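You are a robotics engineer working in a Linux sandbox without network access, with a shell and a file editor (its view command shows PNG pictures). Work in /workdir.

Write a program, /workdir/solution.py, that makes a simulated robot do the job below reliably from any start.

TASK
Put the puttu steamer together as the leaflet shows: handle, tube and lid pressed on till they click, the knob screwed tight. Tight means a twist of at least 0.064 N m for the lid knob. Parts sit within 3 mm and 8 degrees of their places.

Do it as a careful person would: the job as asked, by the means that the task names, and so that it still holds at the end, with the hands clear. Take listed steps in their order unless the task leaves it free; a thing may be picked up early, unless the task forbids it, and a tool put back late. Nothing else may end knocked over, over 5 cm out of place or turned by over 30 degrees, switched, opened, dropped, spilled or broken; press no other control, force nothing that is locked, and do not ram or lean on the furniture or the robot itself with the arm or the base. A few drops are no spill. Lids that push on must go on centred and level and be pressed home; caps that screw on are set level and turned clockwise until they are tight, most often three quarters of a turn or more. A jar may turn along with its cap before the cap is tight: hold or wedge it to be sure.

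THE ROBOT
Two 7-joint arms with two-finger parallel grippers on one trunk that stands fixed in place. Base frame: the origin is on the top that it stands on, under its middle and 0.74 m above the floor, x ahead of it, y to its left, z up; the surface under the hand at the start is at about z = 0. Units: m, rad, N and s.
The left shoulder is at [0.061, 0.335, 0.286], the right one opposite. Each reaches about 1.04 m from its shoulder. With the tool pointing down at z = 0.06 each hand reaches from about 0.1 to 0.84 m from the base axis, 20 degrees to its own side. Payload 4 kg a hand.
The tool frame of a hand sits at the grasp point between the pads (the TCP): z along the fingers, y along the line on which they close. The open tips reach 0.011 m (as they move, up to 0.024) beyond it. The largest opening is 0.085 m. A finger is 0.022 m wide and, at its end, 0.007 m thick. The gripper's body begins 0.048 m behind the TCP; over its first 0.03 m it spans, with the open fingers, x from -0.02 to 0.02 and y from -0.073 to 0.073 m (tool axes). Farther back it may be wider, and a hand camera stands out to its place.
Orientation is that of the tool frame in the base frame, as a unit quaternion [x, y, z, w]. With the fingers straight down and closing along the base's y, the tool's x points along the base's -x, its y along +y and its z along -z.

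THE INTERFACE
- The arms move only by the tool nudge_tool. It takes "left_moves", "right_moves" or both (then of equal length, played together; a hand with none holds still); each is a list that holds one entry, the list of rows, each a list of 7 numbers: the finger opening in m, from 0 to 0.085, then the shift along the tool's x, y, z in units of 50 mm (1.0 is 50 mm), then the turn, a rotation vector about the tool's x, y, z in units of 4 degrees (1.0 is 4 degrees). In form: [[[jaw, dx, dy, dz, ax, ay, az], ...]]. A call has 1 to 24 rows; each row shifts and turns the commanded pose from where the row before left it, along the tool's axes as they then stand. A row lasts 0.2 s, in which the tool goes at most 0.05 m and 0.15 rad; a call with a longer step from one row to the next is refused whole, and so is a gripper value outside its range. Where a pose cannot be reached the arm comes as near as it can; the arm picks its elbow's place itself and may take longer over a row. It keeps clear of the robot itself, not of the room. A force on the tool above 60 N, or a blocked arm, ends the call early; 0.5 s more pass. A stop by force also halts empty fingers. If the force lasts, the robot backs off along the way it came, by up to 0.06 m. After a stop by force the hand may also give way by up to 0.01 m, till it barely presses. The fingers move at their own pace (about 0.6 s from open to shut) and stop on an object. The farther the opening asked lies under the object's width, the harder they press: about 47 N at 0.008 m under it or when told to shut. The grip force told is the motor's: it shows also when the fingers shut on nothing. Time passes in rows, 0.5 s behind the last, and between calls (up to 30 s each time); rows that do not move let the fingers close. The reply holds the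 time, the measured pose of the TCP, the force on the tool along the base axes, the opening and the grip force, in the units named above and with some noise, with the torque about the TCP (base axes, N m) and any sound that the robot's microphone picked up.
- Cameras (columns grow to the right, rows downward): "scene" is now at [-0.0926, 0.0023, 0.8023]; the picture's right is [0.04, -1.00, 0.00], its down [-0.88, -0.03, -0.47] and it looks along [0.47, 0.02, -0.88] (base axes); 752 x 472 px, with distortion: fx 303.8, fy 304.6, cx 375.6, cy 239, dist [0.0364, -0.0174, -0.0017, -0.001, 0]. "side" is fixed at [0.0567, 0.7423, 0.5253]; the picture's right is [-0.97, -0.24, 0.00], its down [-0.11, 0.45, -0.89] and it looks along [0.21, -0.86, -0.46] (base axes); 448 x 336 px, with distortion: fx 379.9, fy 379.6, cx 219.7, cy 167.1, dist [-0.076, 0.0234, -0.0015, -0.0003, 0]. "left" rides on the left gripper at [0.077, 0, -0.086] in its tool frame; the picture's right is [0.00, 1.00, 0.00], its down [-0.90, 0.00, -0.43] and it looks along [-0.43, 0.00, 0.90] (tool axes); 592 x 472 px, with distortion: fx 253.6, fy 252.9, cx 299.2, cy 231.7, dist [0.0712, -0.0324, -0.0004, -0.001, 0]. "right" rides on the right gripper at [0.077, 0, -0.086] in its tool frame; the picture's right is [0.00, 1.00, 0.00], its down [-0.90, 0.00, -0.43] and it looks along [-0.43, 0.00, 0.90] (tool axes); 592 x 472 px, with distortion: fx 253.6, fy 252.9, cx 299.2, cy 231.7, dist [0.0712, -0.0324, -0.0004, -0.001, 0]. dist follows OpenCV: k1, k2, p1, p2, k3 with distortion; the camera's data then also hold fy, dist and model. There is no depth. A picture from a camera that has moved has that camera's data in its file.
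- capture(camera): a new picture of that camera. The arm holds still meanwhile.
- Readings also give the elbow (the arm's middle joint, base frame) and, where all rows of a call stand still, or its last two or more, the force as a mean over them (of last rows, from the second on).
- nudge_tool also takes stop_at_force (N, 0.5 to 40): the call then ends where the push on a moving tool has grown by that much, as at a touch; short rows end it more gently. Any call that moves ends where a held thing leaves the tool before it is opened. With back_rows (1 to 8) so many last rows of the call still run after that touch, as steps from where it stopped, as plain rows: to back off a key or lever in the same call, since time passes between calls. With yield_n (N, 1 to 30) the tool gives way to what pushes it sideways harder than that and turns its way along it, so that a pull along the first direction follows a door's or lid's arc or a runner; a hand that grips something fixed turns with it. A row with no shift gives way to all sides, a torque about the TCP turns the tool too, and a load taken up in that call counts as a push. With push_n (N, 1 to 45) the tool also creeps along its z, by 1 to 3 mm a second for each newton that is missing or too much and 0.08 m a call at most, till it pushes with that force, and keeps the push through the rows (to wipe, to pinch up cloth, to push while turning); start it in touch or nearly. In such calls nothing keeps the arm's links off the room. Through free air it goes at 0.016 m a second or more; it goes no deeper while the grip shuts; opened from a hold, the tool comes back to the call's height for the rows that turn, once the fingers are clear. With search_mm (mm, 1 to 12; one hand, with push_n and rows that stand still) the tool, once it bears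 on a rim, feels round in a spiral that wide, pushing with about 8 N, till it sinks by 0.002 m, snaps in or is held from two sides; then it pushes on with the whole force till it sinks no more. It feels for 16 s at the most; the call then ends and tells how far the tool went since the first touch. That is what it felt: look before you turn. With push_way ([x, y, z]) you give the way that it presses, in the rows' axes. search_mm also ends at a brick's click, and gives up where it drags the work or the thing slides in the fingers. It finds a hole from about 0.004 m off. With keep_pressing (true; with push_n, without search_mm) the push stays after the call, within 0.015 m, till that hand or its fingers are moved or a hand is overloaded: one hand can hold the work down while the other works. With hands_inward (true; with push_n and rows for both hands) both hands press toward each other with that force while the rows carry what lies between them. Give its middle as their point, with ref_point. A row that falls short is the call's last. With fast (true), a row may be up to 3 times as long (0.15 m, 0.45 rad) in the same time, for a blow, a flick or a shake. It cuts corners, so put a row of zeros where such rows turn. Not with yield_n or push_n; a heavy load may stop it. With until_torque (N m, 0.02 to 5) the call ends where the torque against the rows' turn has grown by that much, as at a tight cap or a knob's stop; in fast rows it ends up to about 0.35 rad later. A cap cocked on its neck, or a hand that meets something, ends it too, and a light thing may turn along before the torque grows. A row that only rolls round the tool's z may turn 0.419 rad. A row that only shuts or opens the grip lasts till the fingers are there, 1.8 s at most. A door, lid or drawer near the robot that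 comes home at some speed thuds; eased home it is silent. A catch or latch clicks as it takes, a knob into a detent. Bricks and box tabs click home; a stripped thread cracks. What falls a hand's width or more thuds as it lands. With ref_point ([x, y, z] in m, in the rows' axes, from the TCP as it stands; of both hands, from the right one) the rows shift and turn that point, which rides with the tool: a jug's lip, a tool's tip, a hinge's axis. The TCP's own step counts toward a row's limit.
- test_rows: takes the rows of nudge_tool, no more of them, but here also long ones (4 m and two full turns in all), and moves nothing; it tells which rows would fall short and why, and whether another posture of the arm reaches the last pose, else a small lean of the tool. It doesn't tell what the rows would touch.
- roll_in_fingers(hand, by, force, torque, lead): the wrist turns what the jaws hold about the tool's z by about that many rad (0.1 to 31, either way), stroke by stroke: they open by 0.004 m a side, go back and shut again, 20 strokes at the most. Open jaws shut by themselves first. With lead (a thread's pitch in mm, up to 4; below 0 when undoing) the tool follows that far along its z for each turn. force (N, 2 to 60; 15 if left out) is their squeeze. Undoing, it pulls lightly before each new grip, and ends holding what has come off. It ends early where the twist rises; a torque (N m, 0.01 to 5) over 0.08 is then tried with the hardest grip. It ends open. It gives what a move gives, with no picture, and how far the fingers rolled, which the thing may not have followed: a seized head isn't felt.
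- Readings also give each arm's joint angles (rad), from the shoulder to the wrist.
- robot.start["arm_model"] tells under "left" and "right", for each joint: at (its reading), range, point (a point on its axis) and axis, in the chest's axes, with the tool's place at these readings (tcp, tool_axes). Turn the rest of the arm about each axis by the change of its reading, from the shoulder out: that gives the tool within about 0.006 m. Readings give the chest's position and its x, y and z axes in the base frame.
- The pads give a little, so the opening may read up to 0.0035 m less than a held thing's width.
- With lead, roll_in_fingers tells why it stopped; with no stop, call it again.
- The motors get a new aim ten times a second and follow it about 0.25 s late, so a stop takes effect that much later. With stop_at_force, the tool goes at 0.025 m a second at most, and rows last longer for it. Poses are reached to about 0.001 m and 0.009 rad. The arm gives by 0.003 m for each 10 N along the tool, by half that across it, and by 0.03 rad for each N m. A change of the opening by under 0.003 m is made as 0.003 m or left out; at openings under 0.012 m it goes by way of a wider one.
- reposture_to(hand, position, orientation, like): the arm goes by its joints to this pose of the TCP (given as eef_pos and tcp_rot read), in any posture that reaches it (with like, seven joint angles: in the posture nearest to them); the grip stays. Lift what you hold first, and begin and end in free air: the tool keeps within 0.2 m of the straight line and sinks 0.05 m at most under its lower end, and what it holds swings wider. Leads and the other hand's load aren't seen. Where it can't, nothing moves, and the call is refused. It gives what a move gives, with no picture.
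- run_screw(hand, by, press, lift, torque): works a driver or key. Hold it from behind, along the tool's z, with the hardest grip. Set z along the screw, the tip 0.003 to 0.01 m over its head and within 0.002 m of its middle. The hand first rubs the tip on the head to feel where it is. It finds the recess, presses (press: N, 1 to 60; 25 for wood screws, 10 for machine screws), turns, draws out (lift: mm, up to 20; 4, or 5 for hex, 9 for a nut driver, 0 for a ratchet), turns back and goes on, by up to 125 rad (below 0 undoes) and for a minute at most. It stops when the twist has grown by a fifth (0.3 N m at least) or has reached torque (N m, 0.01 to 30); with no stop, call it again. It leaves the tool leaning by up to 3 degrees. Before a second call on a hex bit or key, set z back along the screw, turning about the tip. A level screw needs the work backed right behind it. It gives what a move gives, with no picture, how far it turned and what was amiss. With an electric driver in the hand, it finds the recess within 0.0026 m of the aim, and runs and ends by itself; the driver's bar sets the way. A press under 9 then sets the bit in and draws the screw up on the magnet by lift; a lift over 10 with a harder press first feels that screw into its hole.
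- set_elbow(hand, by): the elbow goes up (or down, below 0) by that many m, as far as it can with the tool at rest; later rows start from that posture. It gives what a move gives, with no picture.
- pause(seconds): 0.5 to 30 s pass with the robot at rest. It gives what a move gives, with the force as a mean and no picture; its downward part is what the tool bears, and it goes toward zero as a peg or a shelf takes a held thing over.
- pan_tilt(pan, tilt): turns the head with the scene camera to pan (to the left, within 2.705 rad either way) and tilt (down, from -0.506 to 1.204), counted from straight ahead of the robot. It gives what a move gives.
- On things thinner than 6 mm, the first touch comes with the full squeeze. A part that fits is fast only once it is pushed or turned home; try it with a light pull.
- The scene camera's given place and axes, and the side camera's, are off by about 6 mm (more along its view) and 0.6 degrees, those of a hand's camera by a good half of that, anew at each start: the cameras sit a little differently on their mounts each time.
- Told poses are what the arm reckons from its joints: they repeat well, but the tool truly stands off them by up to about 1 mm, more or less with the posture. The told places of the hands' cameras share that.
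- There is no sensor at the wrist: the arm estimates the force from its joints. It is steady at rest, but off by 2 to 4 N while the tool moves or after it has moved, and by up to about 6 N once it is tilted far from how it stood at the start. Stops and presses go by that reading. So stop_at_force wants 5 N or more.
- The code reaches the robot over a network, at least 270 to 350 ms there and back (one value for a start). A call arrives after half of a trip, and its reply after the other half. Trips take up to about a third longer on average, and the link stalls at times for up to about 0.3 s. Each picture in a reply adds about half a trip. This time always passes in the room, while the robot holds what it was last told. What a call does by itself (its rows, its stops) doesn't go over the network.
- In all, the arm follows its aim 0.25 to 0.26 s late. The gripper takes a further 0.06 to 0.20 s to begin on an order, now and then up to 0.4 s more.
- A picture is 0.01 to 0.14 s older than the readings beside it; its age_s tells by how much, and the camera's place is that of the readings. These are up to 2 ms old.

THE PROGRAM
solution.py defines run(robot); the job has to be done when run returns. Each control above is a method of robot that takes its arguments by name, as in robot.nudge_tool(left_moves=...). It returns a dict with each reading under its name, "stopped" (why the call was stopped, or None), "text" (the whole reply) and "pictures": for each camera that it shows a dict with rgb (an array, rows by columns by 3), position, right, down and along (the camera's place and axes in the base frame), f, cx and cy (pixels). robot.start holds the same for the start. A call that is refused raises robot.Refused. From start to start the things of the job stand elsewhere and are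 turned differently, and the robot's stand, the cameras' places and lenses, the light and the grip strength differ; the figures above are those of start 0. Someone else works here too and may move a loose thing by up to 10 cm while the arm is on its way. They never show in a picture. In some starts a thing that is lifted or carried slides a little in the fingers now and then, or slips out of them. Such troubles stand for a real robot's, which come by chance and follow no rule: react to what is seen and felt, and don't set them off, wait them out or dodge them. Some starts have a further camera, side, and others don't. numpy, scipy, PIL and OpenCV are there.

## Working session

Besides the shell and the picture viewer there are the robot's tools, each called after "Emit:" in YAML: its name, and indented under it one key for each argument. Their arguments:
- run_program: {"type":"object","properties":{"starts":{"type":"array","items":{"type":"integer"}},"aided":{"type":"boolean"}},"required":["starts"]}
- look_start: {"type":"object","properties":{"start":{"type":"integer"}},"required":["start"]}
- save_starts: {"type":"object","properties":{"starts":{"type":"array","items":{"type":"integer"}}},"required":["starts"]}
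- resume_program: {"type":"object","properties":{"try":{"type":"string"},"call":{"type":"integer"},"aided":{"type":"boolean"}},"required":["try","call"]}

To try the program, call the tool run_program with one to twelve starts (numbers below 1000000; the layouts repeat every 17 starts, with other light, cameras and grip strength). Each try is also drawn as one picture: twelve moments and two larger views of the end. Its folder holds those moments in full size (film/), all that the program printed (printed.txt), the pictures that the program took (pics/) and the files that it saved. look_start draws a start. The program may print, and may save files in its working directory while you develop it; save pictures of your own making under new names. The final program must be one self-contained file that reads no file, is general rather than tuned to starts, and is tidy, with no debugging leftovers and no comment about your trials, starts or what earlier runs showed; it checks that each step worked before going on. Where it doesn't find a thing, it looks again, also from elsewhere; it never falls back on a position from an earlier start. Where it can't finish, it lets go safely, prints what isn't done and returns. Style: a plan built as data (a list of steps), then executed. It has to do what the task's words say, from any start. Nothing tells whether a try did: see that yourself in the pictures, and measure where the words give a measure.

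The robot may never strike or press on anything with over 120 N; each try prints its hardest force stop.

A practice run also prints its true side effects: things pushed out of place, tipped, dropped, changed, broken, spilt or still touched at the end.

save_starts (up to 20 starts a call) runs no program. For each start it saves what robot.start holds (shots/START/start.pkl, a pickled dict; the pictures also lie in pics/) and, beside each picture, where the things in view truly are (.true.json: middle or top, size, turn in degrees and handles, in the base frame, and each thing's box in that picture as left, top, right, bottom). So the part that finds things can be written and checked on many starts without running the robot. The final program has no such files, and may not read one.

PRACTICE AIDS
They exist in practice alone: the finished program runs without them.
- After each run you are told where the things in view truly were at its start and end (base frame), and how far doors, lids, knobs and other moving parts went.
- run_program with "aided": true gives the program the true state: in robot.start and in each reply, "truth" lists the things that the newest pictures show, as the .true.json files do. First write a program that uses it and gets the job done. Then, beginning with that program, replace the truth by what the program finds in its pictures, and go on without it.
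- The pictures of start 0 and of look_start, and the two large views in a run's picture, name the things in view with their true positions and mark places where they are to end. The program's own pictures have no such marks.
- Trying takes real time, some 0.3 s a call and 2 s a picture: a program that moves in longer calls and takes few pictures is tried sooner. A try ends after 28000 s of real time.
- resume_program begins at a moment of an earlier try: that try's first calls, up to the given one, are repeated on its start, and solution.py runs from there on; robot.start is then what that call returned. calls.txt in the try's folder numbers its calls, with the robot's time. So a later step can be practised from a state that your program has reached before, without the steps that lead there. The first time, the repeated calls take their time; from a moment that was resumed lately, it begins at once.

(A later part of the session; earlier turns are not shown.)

```bash
cd /workdir && cat src/f_room.py src/g_arm.py
```

```text
# ---------------------------------------------------------------- what is known of the room

class Trouble(Exception):
    """Something went wrong that a fresh attempt may mend."""


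class Room:
    """The table's bounds and the poses of what stands on it."""

    DEPTH, SHELF_DEPTH, SHELF_HEIGHT = 0.8, 0.37, 0.77

    def __init__(self):
        self.back, self.right, self.left = 0.62, -0.55, 0.6
        self.boards = []
        self.poses = {}
        self.mounted = {}
        self.steamer = SHAPES["pot"]

    bounds = property(lambda self: np.array([(self.back - self.DEPTH, self.right), (self.back, self.left)]))

    def mount(self, name, place):
        """Count a part to the steamer, at a place in the pot's axes, or (with None) no longer."""
        self.poses.pop(name, None)
        self.mounted.pop(name, None)
        if place is not None:
            self.mounted[name] = place
        self.steamer = Shape(SHAPES["pot"], *(Moved(SHAPES[n], T) for n, T in self.mounted.items()))

    def shape(self, name):
        return self.steamer if name == "pot" else SHAPES[name]

    def things(self, but=()):
        named = [*self.poses.items(), *(("board", T) for T in self.boards)]
        return [(name, self.shape(name), T) for name, T in named if name not in but]

    def solids(self, but=()):
        """The shapes and poses of the things that may hide a part."""
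        return [(shape, T) for _, shape, T in self.things((*but, "board", "leaflet"))]

    def centre(self, name):
        return apply(self.poses[name], self.shape(name).centre)

    def seat(self, name, height):
        """The pose of a part on the line along which it goes on, at a height over the table."""
        return self.poses["pot"] @ pose((SEATS[name].out, 0, height))

    def clearance(self, balls, but=(), floor=0.0):
        """How far each ball is from the table, the walls, the wall shelf and the things (0.05 m at most)."""
        (x, y, z), r = np.moveaxis(balls[..., :3], -1, 0), balls[..., 3]
        shelf = np.maximum(self.back - self.SHELF_DEPTH - x, self.SHELF_HEIGHT - z)
        d = np.minimum.reduce([z - floor, self.back - x, y - self.right, self.left - y, shelf]) - r
        for name, shape, T in self.things(but):
            near = length(balls[..., :3] - apply(T, shape.centre)) - r < shape.radius + 0.05
            if near.any():
                off = shape.distance(apply(inverse(T), balls[near][:, :3])) - r[near]
                d[near] = np.minimum(d[near], off - (10 * MM if name == "leaflet" else 0))
        return np.minimum(d, 0.05)


def apart(balls, others):
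    """How far each ball is from the other balls (0.05 m at most)."""
    def gaps(a, b):
        return cdist(a[:, :3], b[:, :3]) - a[:, 3:] - b[:, 3]

    flat, (hulls, groups) = balls.reshape(-1, 4), bundles(others)
    near, d = gaps(flat, hulls) < 0.05, np.full(len(flat), 0.05)
    for k in np.flatnonzero(near.any(0)):
        d[near[:, k]] = np.minimum(d[near[:, k]], gaps(flat[near[:, k]], others[groups == k]).min(1))
    return d.reshape(balls.shape[:-1])


# ---------------------------------------------------------------- moving the arms

class Dropped(Trouble):
    """The held part left the fingers."""


ROOMY = 0.02
HEADROOM = 0.05

Load = namedtuple("Load", "name place grasp")
Reach = namedtuple("Reach", "cost q")
Option = namedtuple("Option", "cost arm grasp q stages")


class Arm:
    """One arm: its readings, what it holds, and moves that keep clear of the room and the other arm."""

    SWIVELS = (0.0, 0.35, -0.35, 0.7, -0.7, 1.1, -1.1)

    def __init__(self, rig, hand):
        self.rig, self.room, self.hand = rig, rig.room, hand
        start = rig.robot.start
        self.chain = Chain(start["arm_model"][hand], pose(start["chest position"], np.array(start["chest axes"]).T))
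        self.side = np.sign(self.chain.shoulder[1])
        self.jaw, self.load, self.claim, self.aim = WIDEST, None, None, None
        rest = pose((0.40, self.side * 0.37, 0.53), frame((0.8, 0, -0.6), X))
        self.rest = self.chain.solve(rest[None], np.zeros(1), np.ones(1))[0][0]

    other = property(lambda self: next(a for a in self.rig.arms if a is not self))
    q = property(lambda self: np.array(self.reading("joint angles")))
    tool = property(lambda self: pose(self.reading("eef_pos"), Rotation.from_quat(self.reading("tcp_rot")).as_matrix()))
    width = property(lambda self: self.reading("gripper_width"))
    aimed = property(lambda self: self.tool if self.aim is None else self.aim)
    held = property(lambda self: self.tool @ self.load.place)

    def reading(self, name):
        return self.rig.readings[f"{self.hand}_{name}"]

    def bulk(self, loaded=True):
        """The hand's balls in the tool's axes, with what it holds."""
        balls = hand_balls(round(self.width, 3))
        if self.load is None or not loaded:
            return balls
        skin = apply(self.load.place, SHAPES[self.load.name].skin(12 * MM))
        return np.vstack([balls, np.c_[skin, np.full(len(skin), 2 * MM)]])

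    def balls(self, q=None, bulk=None):
        """All of the arm's balls in the base's axes, as it stands or in another posture."""
        joints, _, tools = self.chain.forward((self.q if q is None else q)[None])
        hand = carried(self.tool[None] if q is None else tools, self.bulk() if bulk is None else bulk)
        return np.vstack([arm_balls(joints)[0], hand[0]])

    def sweep(self, q, stages, bulk):
        """The balls that the arm takes up as it goes on from a posture through these poses."""
        postures = itertools.accumulate(stages, lambda q, T: self.chain.settle(q[None], T[None])[0][0], initial=q)
        return np.vstack([self.balls(q, bulk) for q in postures])

    def obstacles(self, as_it_stands=False):
        """The rest of the robot; the other arm is taken to be at rest unless it has claimed a space."""
        other = self.other
        taken = other.balls() if as_it_stands else other.balls(other.rest) if other.claim is None else other.claim
        return np.vstack([self.rig.fixed, taken])

    def clearance(self, balls, obstacles, but=(), floor=HEADROOM):
        return np.minimum(self.room.clearance(balls, but, floor), apart(balls, obstacles))

    def link_room(self, joints, tools, obstacles):
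        """The clearance of the upper arm and the forearm, also from the hand."""
        links = arm_balls(joints)
        palm = tools[:, None, :3, 3] - tools[:, None, :3, 2] * np.array([0.02, 0.09, 0.16])[:, None]
        fold = (length(palm[:, :, None] - links[:, None, :6, :3]) - 0.15).min((1, 2))
        return np.minimum(self.clearance(links[:, 2:], obstacles, floor=0).min(1), fold)

    def hand_room(self, tools, bulk, obstacles, but=(), floor=HEADROOM):
        """The clearance of the hand's bulk at each pose, told up to a little over what counts as roomy."""
        hulls, groups = bundles(bulk)
        near = (self.clearance(carried(tools, hulls), obstacles, but, floor) < 1.5 * ROOMY)[:, groups]
        clear = np.full(near.shape, 1.5 * ROOMY)
        if near.any():
            clear[near] = self.clearance(carried(tools, bulk)[near], obstacles, but, floor)
        return np.minimum(clear.min(1), 1.5 * ROOMY)

    def raised(self, tools, bulk, obstacles):
        """Each pose lifted into free air, or as near to that as it gets."""
        rises = shifted(tools[:, None], np.arange(0, 0.16, 0.02)[:, None] * Z)
        room = self.hand_room(rises.reshape(-1, 4, 4), bulk, obstacles).reshape(rises.shape[:2])
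        return rises[np.arange(len(tools)), np.minimum(room, ROOMY).round(3).argmax(1)]

    def reach(self, goals, also=(), obstacles=None, since=None):
        """For each goal the cheapest posture that can go on through the poses in also, and its cost."""
        obstacles = self.obstacles() if obstacles is None else obstacles
        choices = np.array(list(itertools.product(range(len(goals)), self.SWIVELS, (1, -1)))).reshape(-1, 3)
        index = choices[:, 0].astype(int)
        q, ok = self.chain.solve(goals[index], choices[:, 1], choices[:, 2])
        worst = np.full(len(q), np.inf)
        going = q.copy()
        for stage in (goals, *also):
            live = np.flatnonzero(ok)
            going[live], there = self.chain.settle(going[live], stage[index[live]], 0 if stage is goals else 5)
            joints, _, tools = self.chain.forward(going[live])
            margin = np.minimum((self.chain.slack(going[live]) - 0.06) / 0.25,
                                (self.link_room(joints, tools, obstacles) - ROOMY) / 0.03)
            ok[live] = there & (margin > 0) & (abs(going[live, 5]) > 0.15)
            worst[live] = np.minimum(worst[live], margin)
        way = abs(q - (self.q if since is None else since))
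        cramped = np.clip(0.25 - self.chain.forward(q)[0][:, 5, 0], 0, None) + 0.1 * np.clip(abs(q[:, 4]) - 1.6, 0, None)
        cost = (0.5 * way.max(1) + 0.1 * way.sum(1) + 0.8 * choices[:, 1] ** 2 + 8 * cramped
                + 2 * np.clip(1 - worst, 0, 1))
        cost = np.where(ok, cost, np.inf).reshape(len(goals), 2 * len(self.SWIVELS))
        return Reach(cost.min(1), q[cost.argmin(1) + cost.shape[1] * np.arange(len(goals))])

    def options(self, grasp, tools, onward, but=(), leaving=False, since=None):
        """The ways to come to one of these poses with open fingers and make a motion, or the reverse; best first."""
        obstacles, opened, shut = self.obstacles(), hand_balls(grasp.opening), hand_balls(grasp.width)
        for bulk, back in ((opened, 0), (shut, 0), (opened, 0.015), (opened, 0.035)):
            tools = tools[self.hand_room(backed(tools, back), bulk, obstacles, but, 0) > 0.8 * MM]
        tools = tools[self.hand_room(onward @ tools, shut, obstacles, but, 0) > 0.8 * MM]
        if not len(tools):
            return []
        narrow = np.clip(1 - self.hand_room(tools, opened, obstacles, (*but, "board"), -1) / 0.015, 0, 1)
        before = backed(tools, 0.05)
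        stages = [self.raised(before, opened, obstacles), before, tools, onward @ tools][::-1 if leaving else 1]
        reach = self.reach(stages[0], stages[1:], obstacles, since)
        cost = grasp.cost + reach.cost + 4 * narrow
        return [Option(cost[k], self, grasp, reach.q[k], [stage[k] for stage in stages])
                for k in np.argsort(cost) if np.isfinite(cost[k])]

    def route(self, goal):
        """Postures that lead from here to the goal through free air, or None."""
        bulk, obstacles = self.bulk(), self.obstacles(True)

        def room(q):
            joints, _, tools = self.chain.forward(q)
            return np.minimum(self.link_room(joints, tools, obstacles), self.hand_room(tools, bulk, obstacles))

        ends = np.array([self.q, goal])
        at_ends = room(ends)
        if at_ends[1] < 0:
            return None

        def free(a, b):
            q = np.linspace(a, b, 2 + int(abs(b - a) @ (25, 25, 20, 20, 15, 15, 5)))
            needed = np.clip(at_ends - 2 * MM + 0.05 * abs(q[:, None] - ends).max(2), None, ROOMY).min(1)
            return (room(q[::4]) > needed[::4]).all() and (room(q) > needed).all()

        tools = self.chain.forward(ends)[2]
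        hints = [self.chain.settle(ends, shifted(tools, lift * Z))[0] for lift in (0.06, 0.14, 0.24)]
        return connect(*ends, free, hints, (self.chain.low + 0.08, self.chain.high - 0.08), self.rig.dice)

    def travel(self, goal, onward=()):
        """Go by the joints to a posture, if there is a way; the other arm makes room, also for the onward poses."""
        other = self.other
        if other.claim is None and apart(self.sweep(goal, onward, self.bulk()), other.balls()).min() < 0.05:
            other.park()
        return self.follow(self.route(goal)) or (other.claim is None and other.park() and self.follow(self.route(goal)))

    def park(self):
        """Go to rest at the side; tells whether the arm moved."""
        return abs(self.q - self.rest).max() > 0.05 and self.follow(self.route(self.rest))

    def follow(self, route):
        for a, b in itertools.pairwise(route or ()):
            for q in np.linspace(a, b, 2 + int(abs(b - a).max() / 0.9))[1:]:
                self.swing_to(q)
        return route is not None

    def swing_to(self, q, splits=2):
        T = self.chain.forward(q[None])[2][0]
        try:
            self.call("reposture_to", hand=self.hand, position=T[:3, 3].tolist(), like=q.tolist(),
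                      orientation=Rotation.from_matrix(T[:3, :3]).as_quat().tolist())
            self.aim = T
        except self.rig.robot.Refused as refusal:
            if not splits:
                raise Trouble(f"the {self.hand} arm refuses a move: {refusal}")
            self.swing_to((self.q + q) / 2, splits - 1)
            self.swing_to(q, splits - 1)

    def move(self, goal, step=0.02, still=0, **options):
        """Take the tool straight to a pose; tells whether a touch ended the move."""
        start = self.aimed
        distance, angle = gap(start, goal)
        count = int(max(1, np.ceil(distance / step), np.ceil(angle / 0.1)))
        poses = [between(start, goal, k / count) for k in range(count + 1)]
        steps = [untwist(inverse(a) @ b) for a, b in itertools.pairwise(poses)] + [np.zeros(6)] * still
        rows = [[float(self.jaw), *(v[:3] / 0.05).tolist(), *(v[3:] / (4 * DEG)).tolist()] for v in steps]
        touched = any(self.call("nudge_tool", **{f"{self.hand}_moves": [rows[k:k + 24]]}, **options)
                      for k in range(0, len(rows), 24))
        self.aim = None if touched or "push_n" in options else goal
        return touched

    def place(self, goal):
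        """Take the tool to a pose in free air as exactly as the arm can."""
        for _ in range(3):
            self.move(goal, 0.01)
            distance, angle = gap(self.tool, goal)
            if distance < 0.9 * MM and angle < 0.6 * DEG:
                return
            self.aim = None

    def feel(self, goal, step=MM, force=6):
        """Move gently to a pose; tells whether a touch came first."""
        return self.move(goal, step, stop_at_force=force)

    def push(self, force, **options):
        """Press straight down."""
        self.move(self.aimed, still=3, push_n=force, push_way=(-self.tool[2, :3]).tolist(), **options)

    def ease(self):
        """Take back what the arm gives under a downward push."""
        if self.reading("ft_force")[2] > 6:
            self.move(shifted(self.aimed, 0.25 * MM * self.reading("ft_force")[2] * Z))

    def grip(self, opening):
        self.jaw = opening
        self.move(self.aimed)

    def release(self, opening):
        self.ease()
        self.load = None
        self.grip(opening)

    def withdraw(self):
        """Leave a tight spot: an empty hand backs away along its fingers, then the hand rises into free air."""
        obstacles, self.claim = self.obstacles(True), None
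        if self.load is None and self.hand_room(self.tool[None], self.bulk(), obstacles)[0] < ROOMY / 2:
            self.move(backed(self.tool, 0.05))
        for _ in range(2):
            free = self.raised(self.tool[None], self.bulk(), obstacles)[0]
            if gap(self.tool, free)[0] > MM:
                self.move(free)

    def call(self, control, **arguments):
        """Run a control; tells whether it ended at a touch, and raises where it ended badly."""
        self.aim = None
        reply = self.rig.call(control, **arguments)
        stopped = reply["stopped"] or ""
        if self.load and ("left the tool" in stopped or self.width < 0.4 * self.load.grasp.width):
            name, self.load = self.load.name, None
            raise Dropped(f"the {name} left the fingers")
        faults = [key for key in reply if "out of reach" in key or "leant on" in key]
        touched = "changed by as much" in stopped
        if faults or (stopped and not touched and "left the tool" not in stopped):
            raise Trouble(f"the {self.hand} arm stopped: {stopped or faults[0]}")
        return touched


def connect(start, goal, free, hints, limits, dice):
    """A free way between two postures: straight, by a pair of hinted postures, or where two random trees meet."""
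    def shortened(way):
        if len(way) < 3:
            return way
        return way[:1] + shortened(way[next(k for k in range(len(way) - 1, 0, -1) if k == 1 or free(way[0], way[k])):])

    for way in ([start, goal], *([start, *np.clip(pair, *limits), goal] for pair in hints)):
        if all(free(a, b) for a, b in itertools.pairwise(way)):
            return shortened(way)
    trees = [[[start]], [[goal]]]
    for k in range(300):
        mine, theirs = trees[k % 2], trees[1 - k % 2]
        aim = np.clip(start + dice.random() * (goal - start) + dice.normal(0, 0.3 + k / 300, 7), *limits)
        branch = min(mine, key=lambda way: length(way[-1] - aim))
        tip = branch[-1] + (aim - branch[-1]) * min(1, dice.uniform(0.15, 0.9) / length(aim - branch[-1]))
        if not free(branch[-1], tip):
            continue
        mine.append(branch + [tip])
        meet = min(theirs, key=lambda way: length(way[-1] - tip))
        if free(tip, meet[-1]):
            return shortened((mine[-1] + meet[::-1])[::1 if k % 2 == 0 else -1])
    return None


class Rig:
    """The robot's two arms, its newest readings and the sounds that it has heard."""

    def __init__(self, robot, room):
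        self.robot, self.room = robot, room
        self.readings, self.sounds = dict(robot.start), []
        self.dice = np.random.default_rng(0)
        self.arms = [Arm(self, hand) for hand in HANDS]
        self.fixed = np.vstack([MAST, *(foot_balls(arm.chain) for arm in self.arms)])

    def call(self, control, **arguments):
        reply = getattr(self.robot, control)(**arguments)
        self.readings.update(reply)
        if reply.get("heard"):
            self.sounds.append(str(reply["heard"]))
        return reply
```

```bash
cd /workdir && cat dev/snap.py dev/spy.py dev/lg.sh dev/data.py; ls runs | tail -30
```

```text
"""Rebuild the state of a spied run:  R=Run(folder); j,s,args=R.at(k)"""
exec(open('/workdir/dev/data.py').read())
from PIL import Image
class Run:
    def __init__(R,folder):
        R.folder=folder=glob.glob(f'/workdir/runs/{folder}')[-1];R.__dict__.update(pickle.load(open(folder+'/spy.pkl','rb')))
    def view(R,i,mounts):
        d=R.views[i];rgb=np.array(Image.open(R.file(d)).convert('RGB'))
        v=View(dict(d['picture'],rgb=rgb),d['camera'],d['told'],mounts,np.float64(d['balls']));v.rgb=rgb;v.name=f"{d['n']} {d['camera']}";v.truth=d['truth'];return v
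    def file(R,d):
        if d['n']==0: return f"{R.folder}/pics/000_{d['camera']}.png"
        fs=sorted((int(f.split('/')[-1].split('_')[0]),f) for f in glob.glob(R.folder+'/pics/*.png') if '/000_' not in f)
        f=fs[[r[0] for r in R.replies if r[1]=='capture'].index(d['n'])][1];assert d['camera'] in f;return f
    def at(R,k):
        s=R.snaps[k];j=Job.__new__(Job);j.room=r=Room();j.rig=Rig(types.SimpleNamespace(start=R.start),r);j.eyes=Eyes(j.rig);j.hands=Hands(j.rig,j.eyes)
        j.rig.readings.update(s['readings']);r.back,r.right,r.left=s['table'];r.boards=list(s['boards']);j.eyes.mounts.update(s['mounts'])
        for n,T in s['mounted'].items(): r.mount(n,T)
        r.poses=dict(s['poses'])
        for a,l in zip(j.rig.arms,s['loads']): a.load=l and Load(l[0],l[1],Grasp(*l[2]))
        def un(a):
            if isinstance(a,tuple) and a and isinstance(a[0],str):
                return R.view(a[1],j.eyes.mounts) if a[0]=='view' else [R.view(i,j.eyes.mounts) for i in a[1]] if a[0]=='views' else j.rig.arms[HANDS.index(a[1])]
            return a
        if s['extra']: j.search=Search(r,s['extra'][0],un(s['extra'][1]),s['extra'][2])
        return j,s,[un(a) for a in s['args']]
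def desc(b): return 'None' if b is None else f"s{b.support:.2f} w{b.weakest:.2f} l{b.likeness:.2f} ev{b.evidence:.0f} @{b.centre*1e3} tilt{angle_between(b.T[:3,2],Z)/DEG:.1f}"


# ==== practice logging only ====
import pickle, time, traceback
KEY={'pot':'puttu pot','handle':'pot handle','ring':'gasket ring','disc':'steam disc','tube':'puttu tube','sleeve':'wooden grip sleeve','lid':'tube lid','knob':'lid knob','leaflet':'puttu steamer leaflet'}
np.set_printoptions(precision=1,suppress=True,linewidth=200)
class S:
    n=0;t=0;truth={};views=[];snaps=[];depth=0;job=None;log=open('log.txt','w');replies=[];stop=None
def L(*a):
    S.log.write(f'{S.n:3d} {S.t:4.0f} '+' '*S.depth+' '.join(str(x) for x in a)+'\n');S.log.flush()
class Proxy:
    def __init__(p,r):
        p.r=r;p.Refused=r.Refused;p.start=r.start;p.note(r.start)
    def note(p,r):
        for t in r.get('truth') or []:
            for k,n in KEY.items():
                if n==t['name']: S.truth[k]=dict(t,at=S.n)
        S.t=r.get('time_s',S.t)
    def __getattr__(p,name):
        def f(**k):
            S.n+=1
            try: r=getattr(p.r,name)(**k)
            except p.Refused as e: L('REFUSED',name,str(e)[:200]);raise
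            p.note(r);S.replies.append((S.n,name,k,{a:b for a,b in r.items() if a not in('pictures','truth')}))
            extra={a:b for a,b in r.items() if not a.startswith(('left_','right_','chest','head','text','truth','pictures','time_s')) and b and 'joints allow' not in a}
            opts={a:b for a,b in k.items() if a in('stop_at_force','push_n','search_mm','by')}
            if extra or opts:
                h=k.get('hand') or ('left' if 'left_moves' in k else 'right')
                L(' >',name,h,opts,f"z {r[h+'_eef_pos'][2]*1e3:.1f} F",np.array(r[h+'_ft_force']),f"w {r[h+'_gripper_width']*1e3:.1f}",str(extra)[:420]) if h+'_eef_pos' in r else L(name,extra)
            return r
        return f
def err(name,T):
    t=S.truth.get(name)
    if not t: return ''
    if name=='pot':
        yaw=t['yaw']*DEG;c=np.array(t['centre'])-0.0115*heading(yaw)
        return f"e{(T[:2,3]-c[:2])*1e3} yaw{wrap(np.arctan2(T[1,0],T[0,0])-yaw)/DEG:+.1f}"+('' if t['at']>=S.n-1 else '(old)')
    return f"e{(apply(T,SHAPES[name].centre)-t['centre'])*1e3} tilt {angle_between(T[:3,2],Z)/DEG:.1f}/{t['tilt']:.1f}"+('' if t['at']>=S.n-1 else '(old)')
def bname(b): return next((k for k,s in SHAPES.items() if s is b.shape),'pot')
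def bdesc(b):
    if b is None: return 'None'
    n=bname(b);return f"{n} s{b.support:.2f} w{b.weakest:.2f} l{b.likeness:.2f} ev{b.evidence:.0f} lead{min(b.lead,999):.0f} @{b.centre*1e3} "+(err(n,b.T) if n in KEY and n!='leaflet' else '')
_view=Cameras.view
def view(self,picture,camera):
    v=_view(self,picture,camera);v.index=len(S.views)
    S.views.append(dict(n=S.n,camera=camera,told=v.told,balls=np.float32(v.balls),picture={k:x for k,x in picture.items() if k!='rgb'},truth=dict(S.truth)));return v
Cameras.view=view
def pack(a):
    if isinstance(a,View): return ('view',a.index)
    if isinstance(a,Arm): return ('arm',a.hand)
    if isinstance(a,(list,tuple)) and a and isinstance(a[0],View): return ('views',[v.index for v in a])
    return tuple(a) if isinstance(a,tuple) else a
def state():
    j=S.job;r=j.room
    return dict(n=S.n,poses=dict(r.poses),mounted=dict(r.mounted),boards=list(r.boards),table=(r.back,r.right,r.left),mounts=dict(j.eyes.mounts),truth=dict(S.truth),
        readings={k:v for k,v in j.rig.readings.items() if k not in('pictures','truth')},loads=[a.load and (a.load.name,a.load.place,tuple(a.load.grasp)) for a in j.rig.arms])
def wrapm(cls,name,after=None,snap=False,show=True):
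    f=getattr(cls,name)
    def g(self,*a,**k):
        if snap: S.snaps.append(dict(state(),what=name,args=[pack(x) for x in a],kw=k,extra=(self.name,pack(self.views),self.shunned) if cls is Search else None))
        tag=f'#{len(S.snaps)-1}' if snap else ''
        if show: L(name,tag,*[x for x in a if isinstance(x,str)],*[x.hand for x in a if isinstance(x,Arm)],f'cpu{time.process_time():.0f}')
        S.depth+=1
        try: r=f(self,*a,**k)
        except Trouble as e:
            if not getattr(e,'told',0): L('!! TROUBLE',e);e.told=1
            raise
        finally: S.depth-=1
        if after: after(self,r,tag,*a,**k)
        return r
    setattr(cls,name,g)
_fit=fit;last=[]
def fit(bodies,views,*a,**k):
    _fit(bodies,views,*a,**k);last[:]=bodies
    if S.showfit: L('.',' | '.join(bdesc(b) for b in bodies if bname(b)!='board'),len(views))
S.showfit=False
def loud(cls,name):
    f=getattr(cls,name)
    def g(*a,**k):
        old,S.showfit=S.showfit,True
        try: return f(*a,**k)
        finally: S.showfit=old
    setattr(cls,name,g)
def quiet(f):
    def g(*a,**k):
        old,S.showfit=S.showfit,False
        try: return f(*a,**k)
        finally: S.showfit=old
    return g
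best_fit=quiet(best_fit)
for m in ('gauge','confirm','examine','calibrate'): loud(Eyes,m)
wrapm(Search,'find',lambda s,r,tag,*a,**k:s.name!='board' and L('find',tag,s.name,len(s.views),'->',bdesc(r)),True,False)
for m in ('gauge','confirm'): wrapm(Eyes,m,None,True)
wrapm(Eyes,'examine',lambda s,r,tag,name,*a:L(' =',r,s.room.mounted[name][:3,3]*1e3 if r else ''),True)
wrapm(Eyes,'stirs',lambda s,r,*a:L(' =',r),True)
wrapm(Eyes,'calibrate',lambda s,r,*a:L('mounts',*[(c,untwist(T)*np.r_[[1e3]*3,[1/DEG]*3]) for c,T in s.mounts.items()]))
for m in ('locate','inspect','roam'): wrapm(Eyes,m)
wrapm(Hands,'close_on',lambda s,r,tag,arm,grasp,T:L(f'  held {arm.hand} w{arm.width*1e3:.1f}/{grasp.width*1e3:.1f} lean{angle_between(grasp.tool[:3,2],-Z)/DEG:.0f} tilt{angle_between(arm.tool[:3,2],-Z)/DEG:.0f} off',untwist(inverse(T@grasp.tool)@arm.tool)[:3]*1e3),False,False)
for m in ('hand_over','set_down'): wrapm(Hands,m)
wrapm(Hands,'choose',None,True,False)
wrapm(Job,'roomy_turn',lambda s,r,tag:L('turn',round(r/DEG)),False,False)
for m in ('recover','engage'): wrapm(Job,m)
ATTEMPTS=3
_carry=carry_out
def carry_out(job,step):
    S.job=job;L('=====',step.text,f'cpu{time.process_time():.0f}');return _carry(job,step)
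_print=print
def print(*a,**k):
    L('PRINT',*a);_print(*a,**k)
_run=run
def run(robot):
    try: _run(Proxy(robot))
    except Exception: L(traceback.format_exc());raise
    finally: pickle.dump(dict(views=S.views,snaps=S.snaps,replies=S.replies,start={k:v for k,v in robot.start.items() if k!='pictures'}),open('spy.pkl','wb'))
#!/bin/bash
# compact view of a run's log: lg.sh folder [from] [to]
sed 's/lead999//g; s/l1.00 //g; s/nudge_tool //; s/stopped in row [0-9]* ([a-z]* hand): the force on the tool changed by as much.*/TOUCH/; s/stop_at_force/saf/; s/  */ /g' /workdir/runs/$1/log.txt | awk -v a=${2:-0} -v b=${3:-99999} '$1>=a && $1<=b' | cut -c1-${W:-210}
import sys,glob,pickle,json,time,types
src=''.join(open(f).read() for f in sorted(glob.glob('/workdir/src/*.py')))
open('/tmp/all.py','w').write(src);exec(compile(src,'/tmp/all.py','exec'))
sys.path.insert(0,'/workdir/dev');from sheet import sheet,label
np.set_printoptions(precision=2,suppress=True,linewidth=200)
KEY={'pot':'puttu pot','handle':'pot handle','ring':'gasket ring','disc':'steam disc','tube':'puttu tube','sleeve':'wooden grip sleeve','lid':'tube lid','knob':'lid knob','leaflet':'puttu steamer leaflet'}
class Data:
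    def __init__(d,folder,pat='[0-9]*.pkl'):
        d.n=int(folder.split('start')[-1]);d.start=pickle.load(open(f'/workdir/shots/{d.n%17}/start.pkl','rb'))
        d.room=Room();d.rig=Rig(types.SimpleNamespace(start=d.start),d.room);d.eyes=Eyes(d.rig);d.views=[]
        for f in sorted(glob.glob(f'{folder}/{pat}')):
            r=pickle.load(open(f,'rb'));d.rig.readings.update(r['state']);
            (c,p),=r['pictures'].items();v=d.eyes.view(p,c);v.rgb=p['rgb'];v.tag=r.get('tag');v.name=f"{d.n}/{f.split('/')[-1][:-4]}";v.state=r['state']
            v.truth={k:t for t in r.get('truth',[]) for k,n in KEY.items() if n==t['name']};v.boards=[t for t in r.get('truth',[]) if 'board' in t['name']]
            v.tool=None if c=='scene' else d.rig.arms[HANDS.index(c)].tool
            d.views.append(v)
    def tagged(d,*tags): return [v for v in d.views if v.tag in tags]
def draw(v,bodies,size=220,others=(),centre=None,half=None,gamma=0.8):
    pts=[]
    for b in bodies:
        e=b.edges(v,others)
        if len(e.points): pts.append(v.project(apply(b.T,e.points)))
    uv=np.vstack(pts) if pts else np.array([[299.,232]])
    c=(uv.min(0)+uv.max(0))/2 if centre is None else centre;h=max(np.ptp(uv,axis=0))/2+10 if half is None else half;k=size/2/h
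    im=cv2.warpAffine(v.rgb,np.array([[k,0,size/2-k*c[0]],[0,k,size/2-k*c[1]]]),(size,size),flags=cv2.INTER_CUBIC);im=(255*(im/255)**gamma).astype(np.uint8)
    for p,col in zip(pts,[(0,255,0),(255,0,255),(0,255,255)]*5):
        for u in p: cv2.circle(im,tuple(np.round(((u-c)*k+size/2)*16).astype(int)),10,col,-1,cv2.LINE_AA,4)
    return label(im,v.name)
def pot_truth(t):
    yaw=t['yaw']*DEG;return pose(np.array(t['centre'])*(1,1,0)-0.0115*heading(yaw))@turn(Z,yaw)
def calibrated(folder):
    d=Data(folder)
    for v in d.views:
        if v.tool is not None: v.told=v.tool@LENS
    b=Body(SHAPES['pot'],pot_truth(d.views[0].truth['pot']),UPRIGHT);fit([b],d.tagged('pot','survey','scene'),reaches=(12,10,8,6,5,4,3,2,2),calibrate=True);d.pot=b.T
    return d
def truth_guesses(name,t):
    c=np.array(t['centre']);tilt=t['tilt']*DEG;yaw=t['yaw']*DEG
    if name=='handle': Rs=[rotation(heading(a)*tilt)@rotation(Z*yaw) for a in (np.arange(8)*45*DEG if tilt>2*DEG else [0])]
    else: Rs=[rotation(heading(a)*tilt) for a in (np.arange(18)*20*DEG if 2*DEG<tilt<178*DEG else [0])]
    return [pose(c-R@SHAPES[name].centre,R) for R in Rs]
011_start0
012_start0
013_start0
014_start0
015_start0
016_start0
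017_start0
018_start0
019_start0
020_start0
021_start0
022_start3
023_start3
023_start5
024_start0
024_start1
024_start2
024_start3
024_start4
024_start5
024_start6
024_start7
024_start8
025_start13
025_start23
025_start5
025_start6
026_start0
027_start0
027_start3
```

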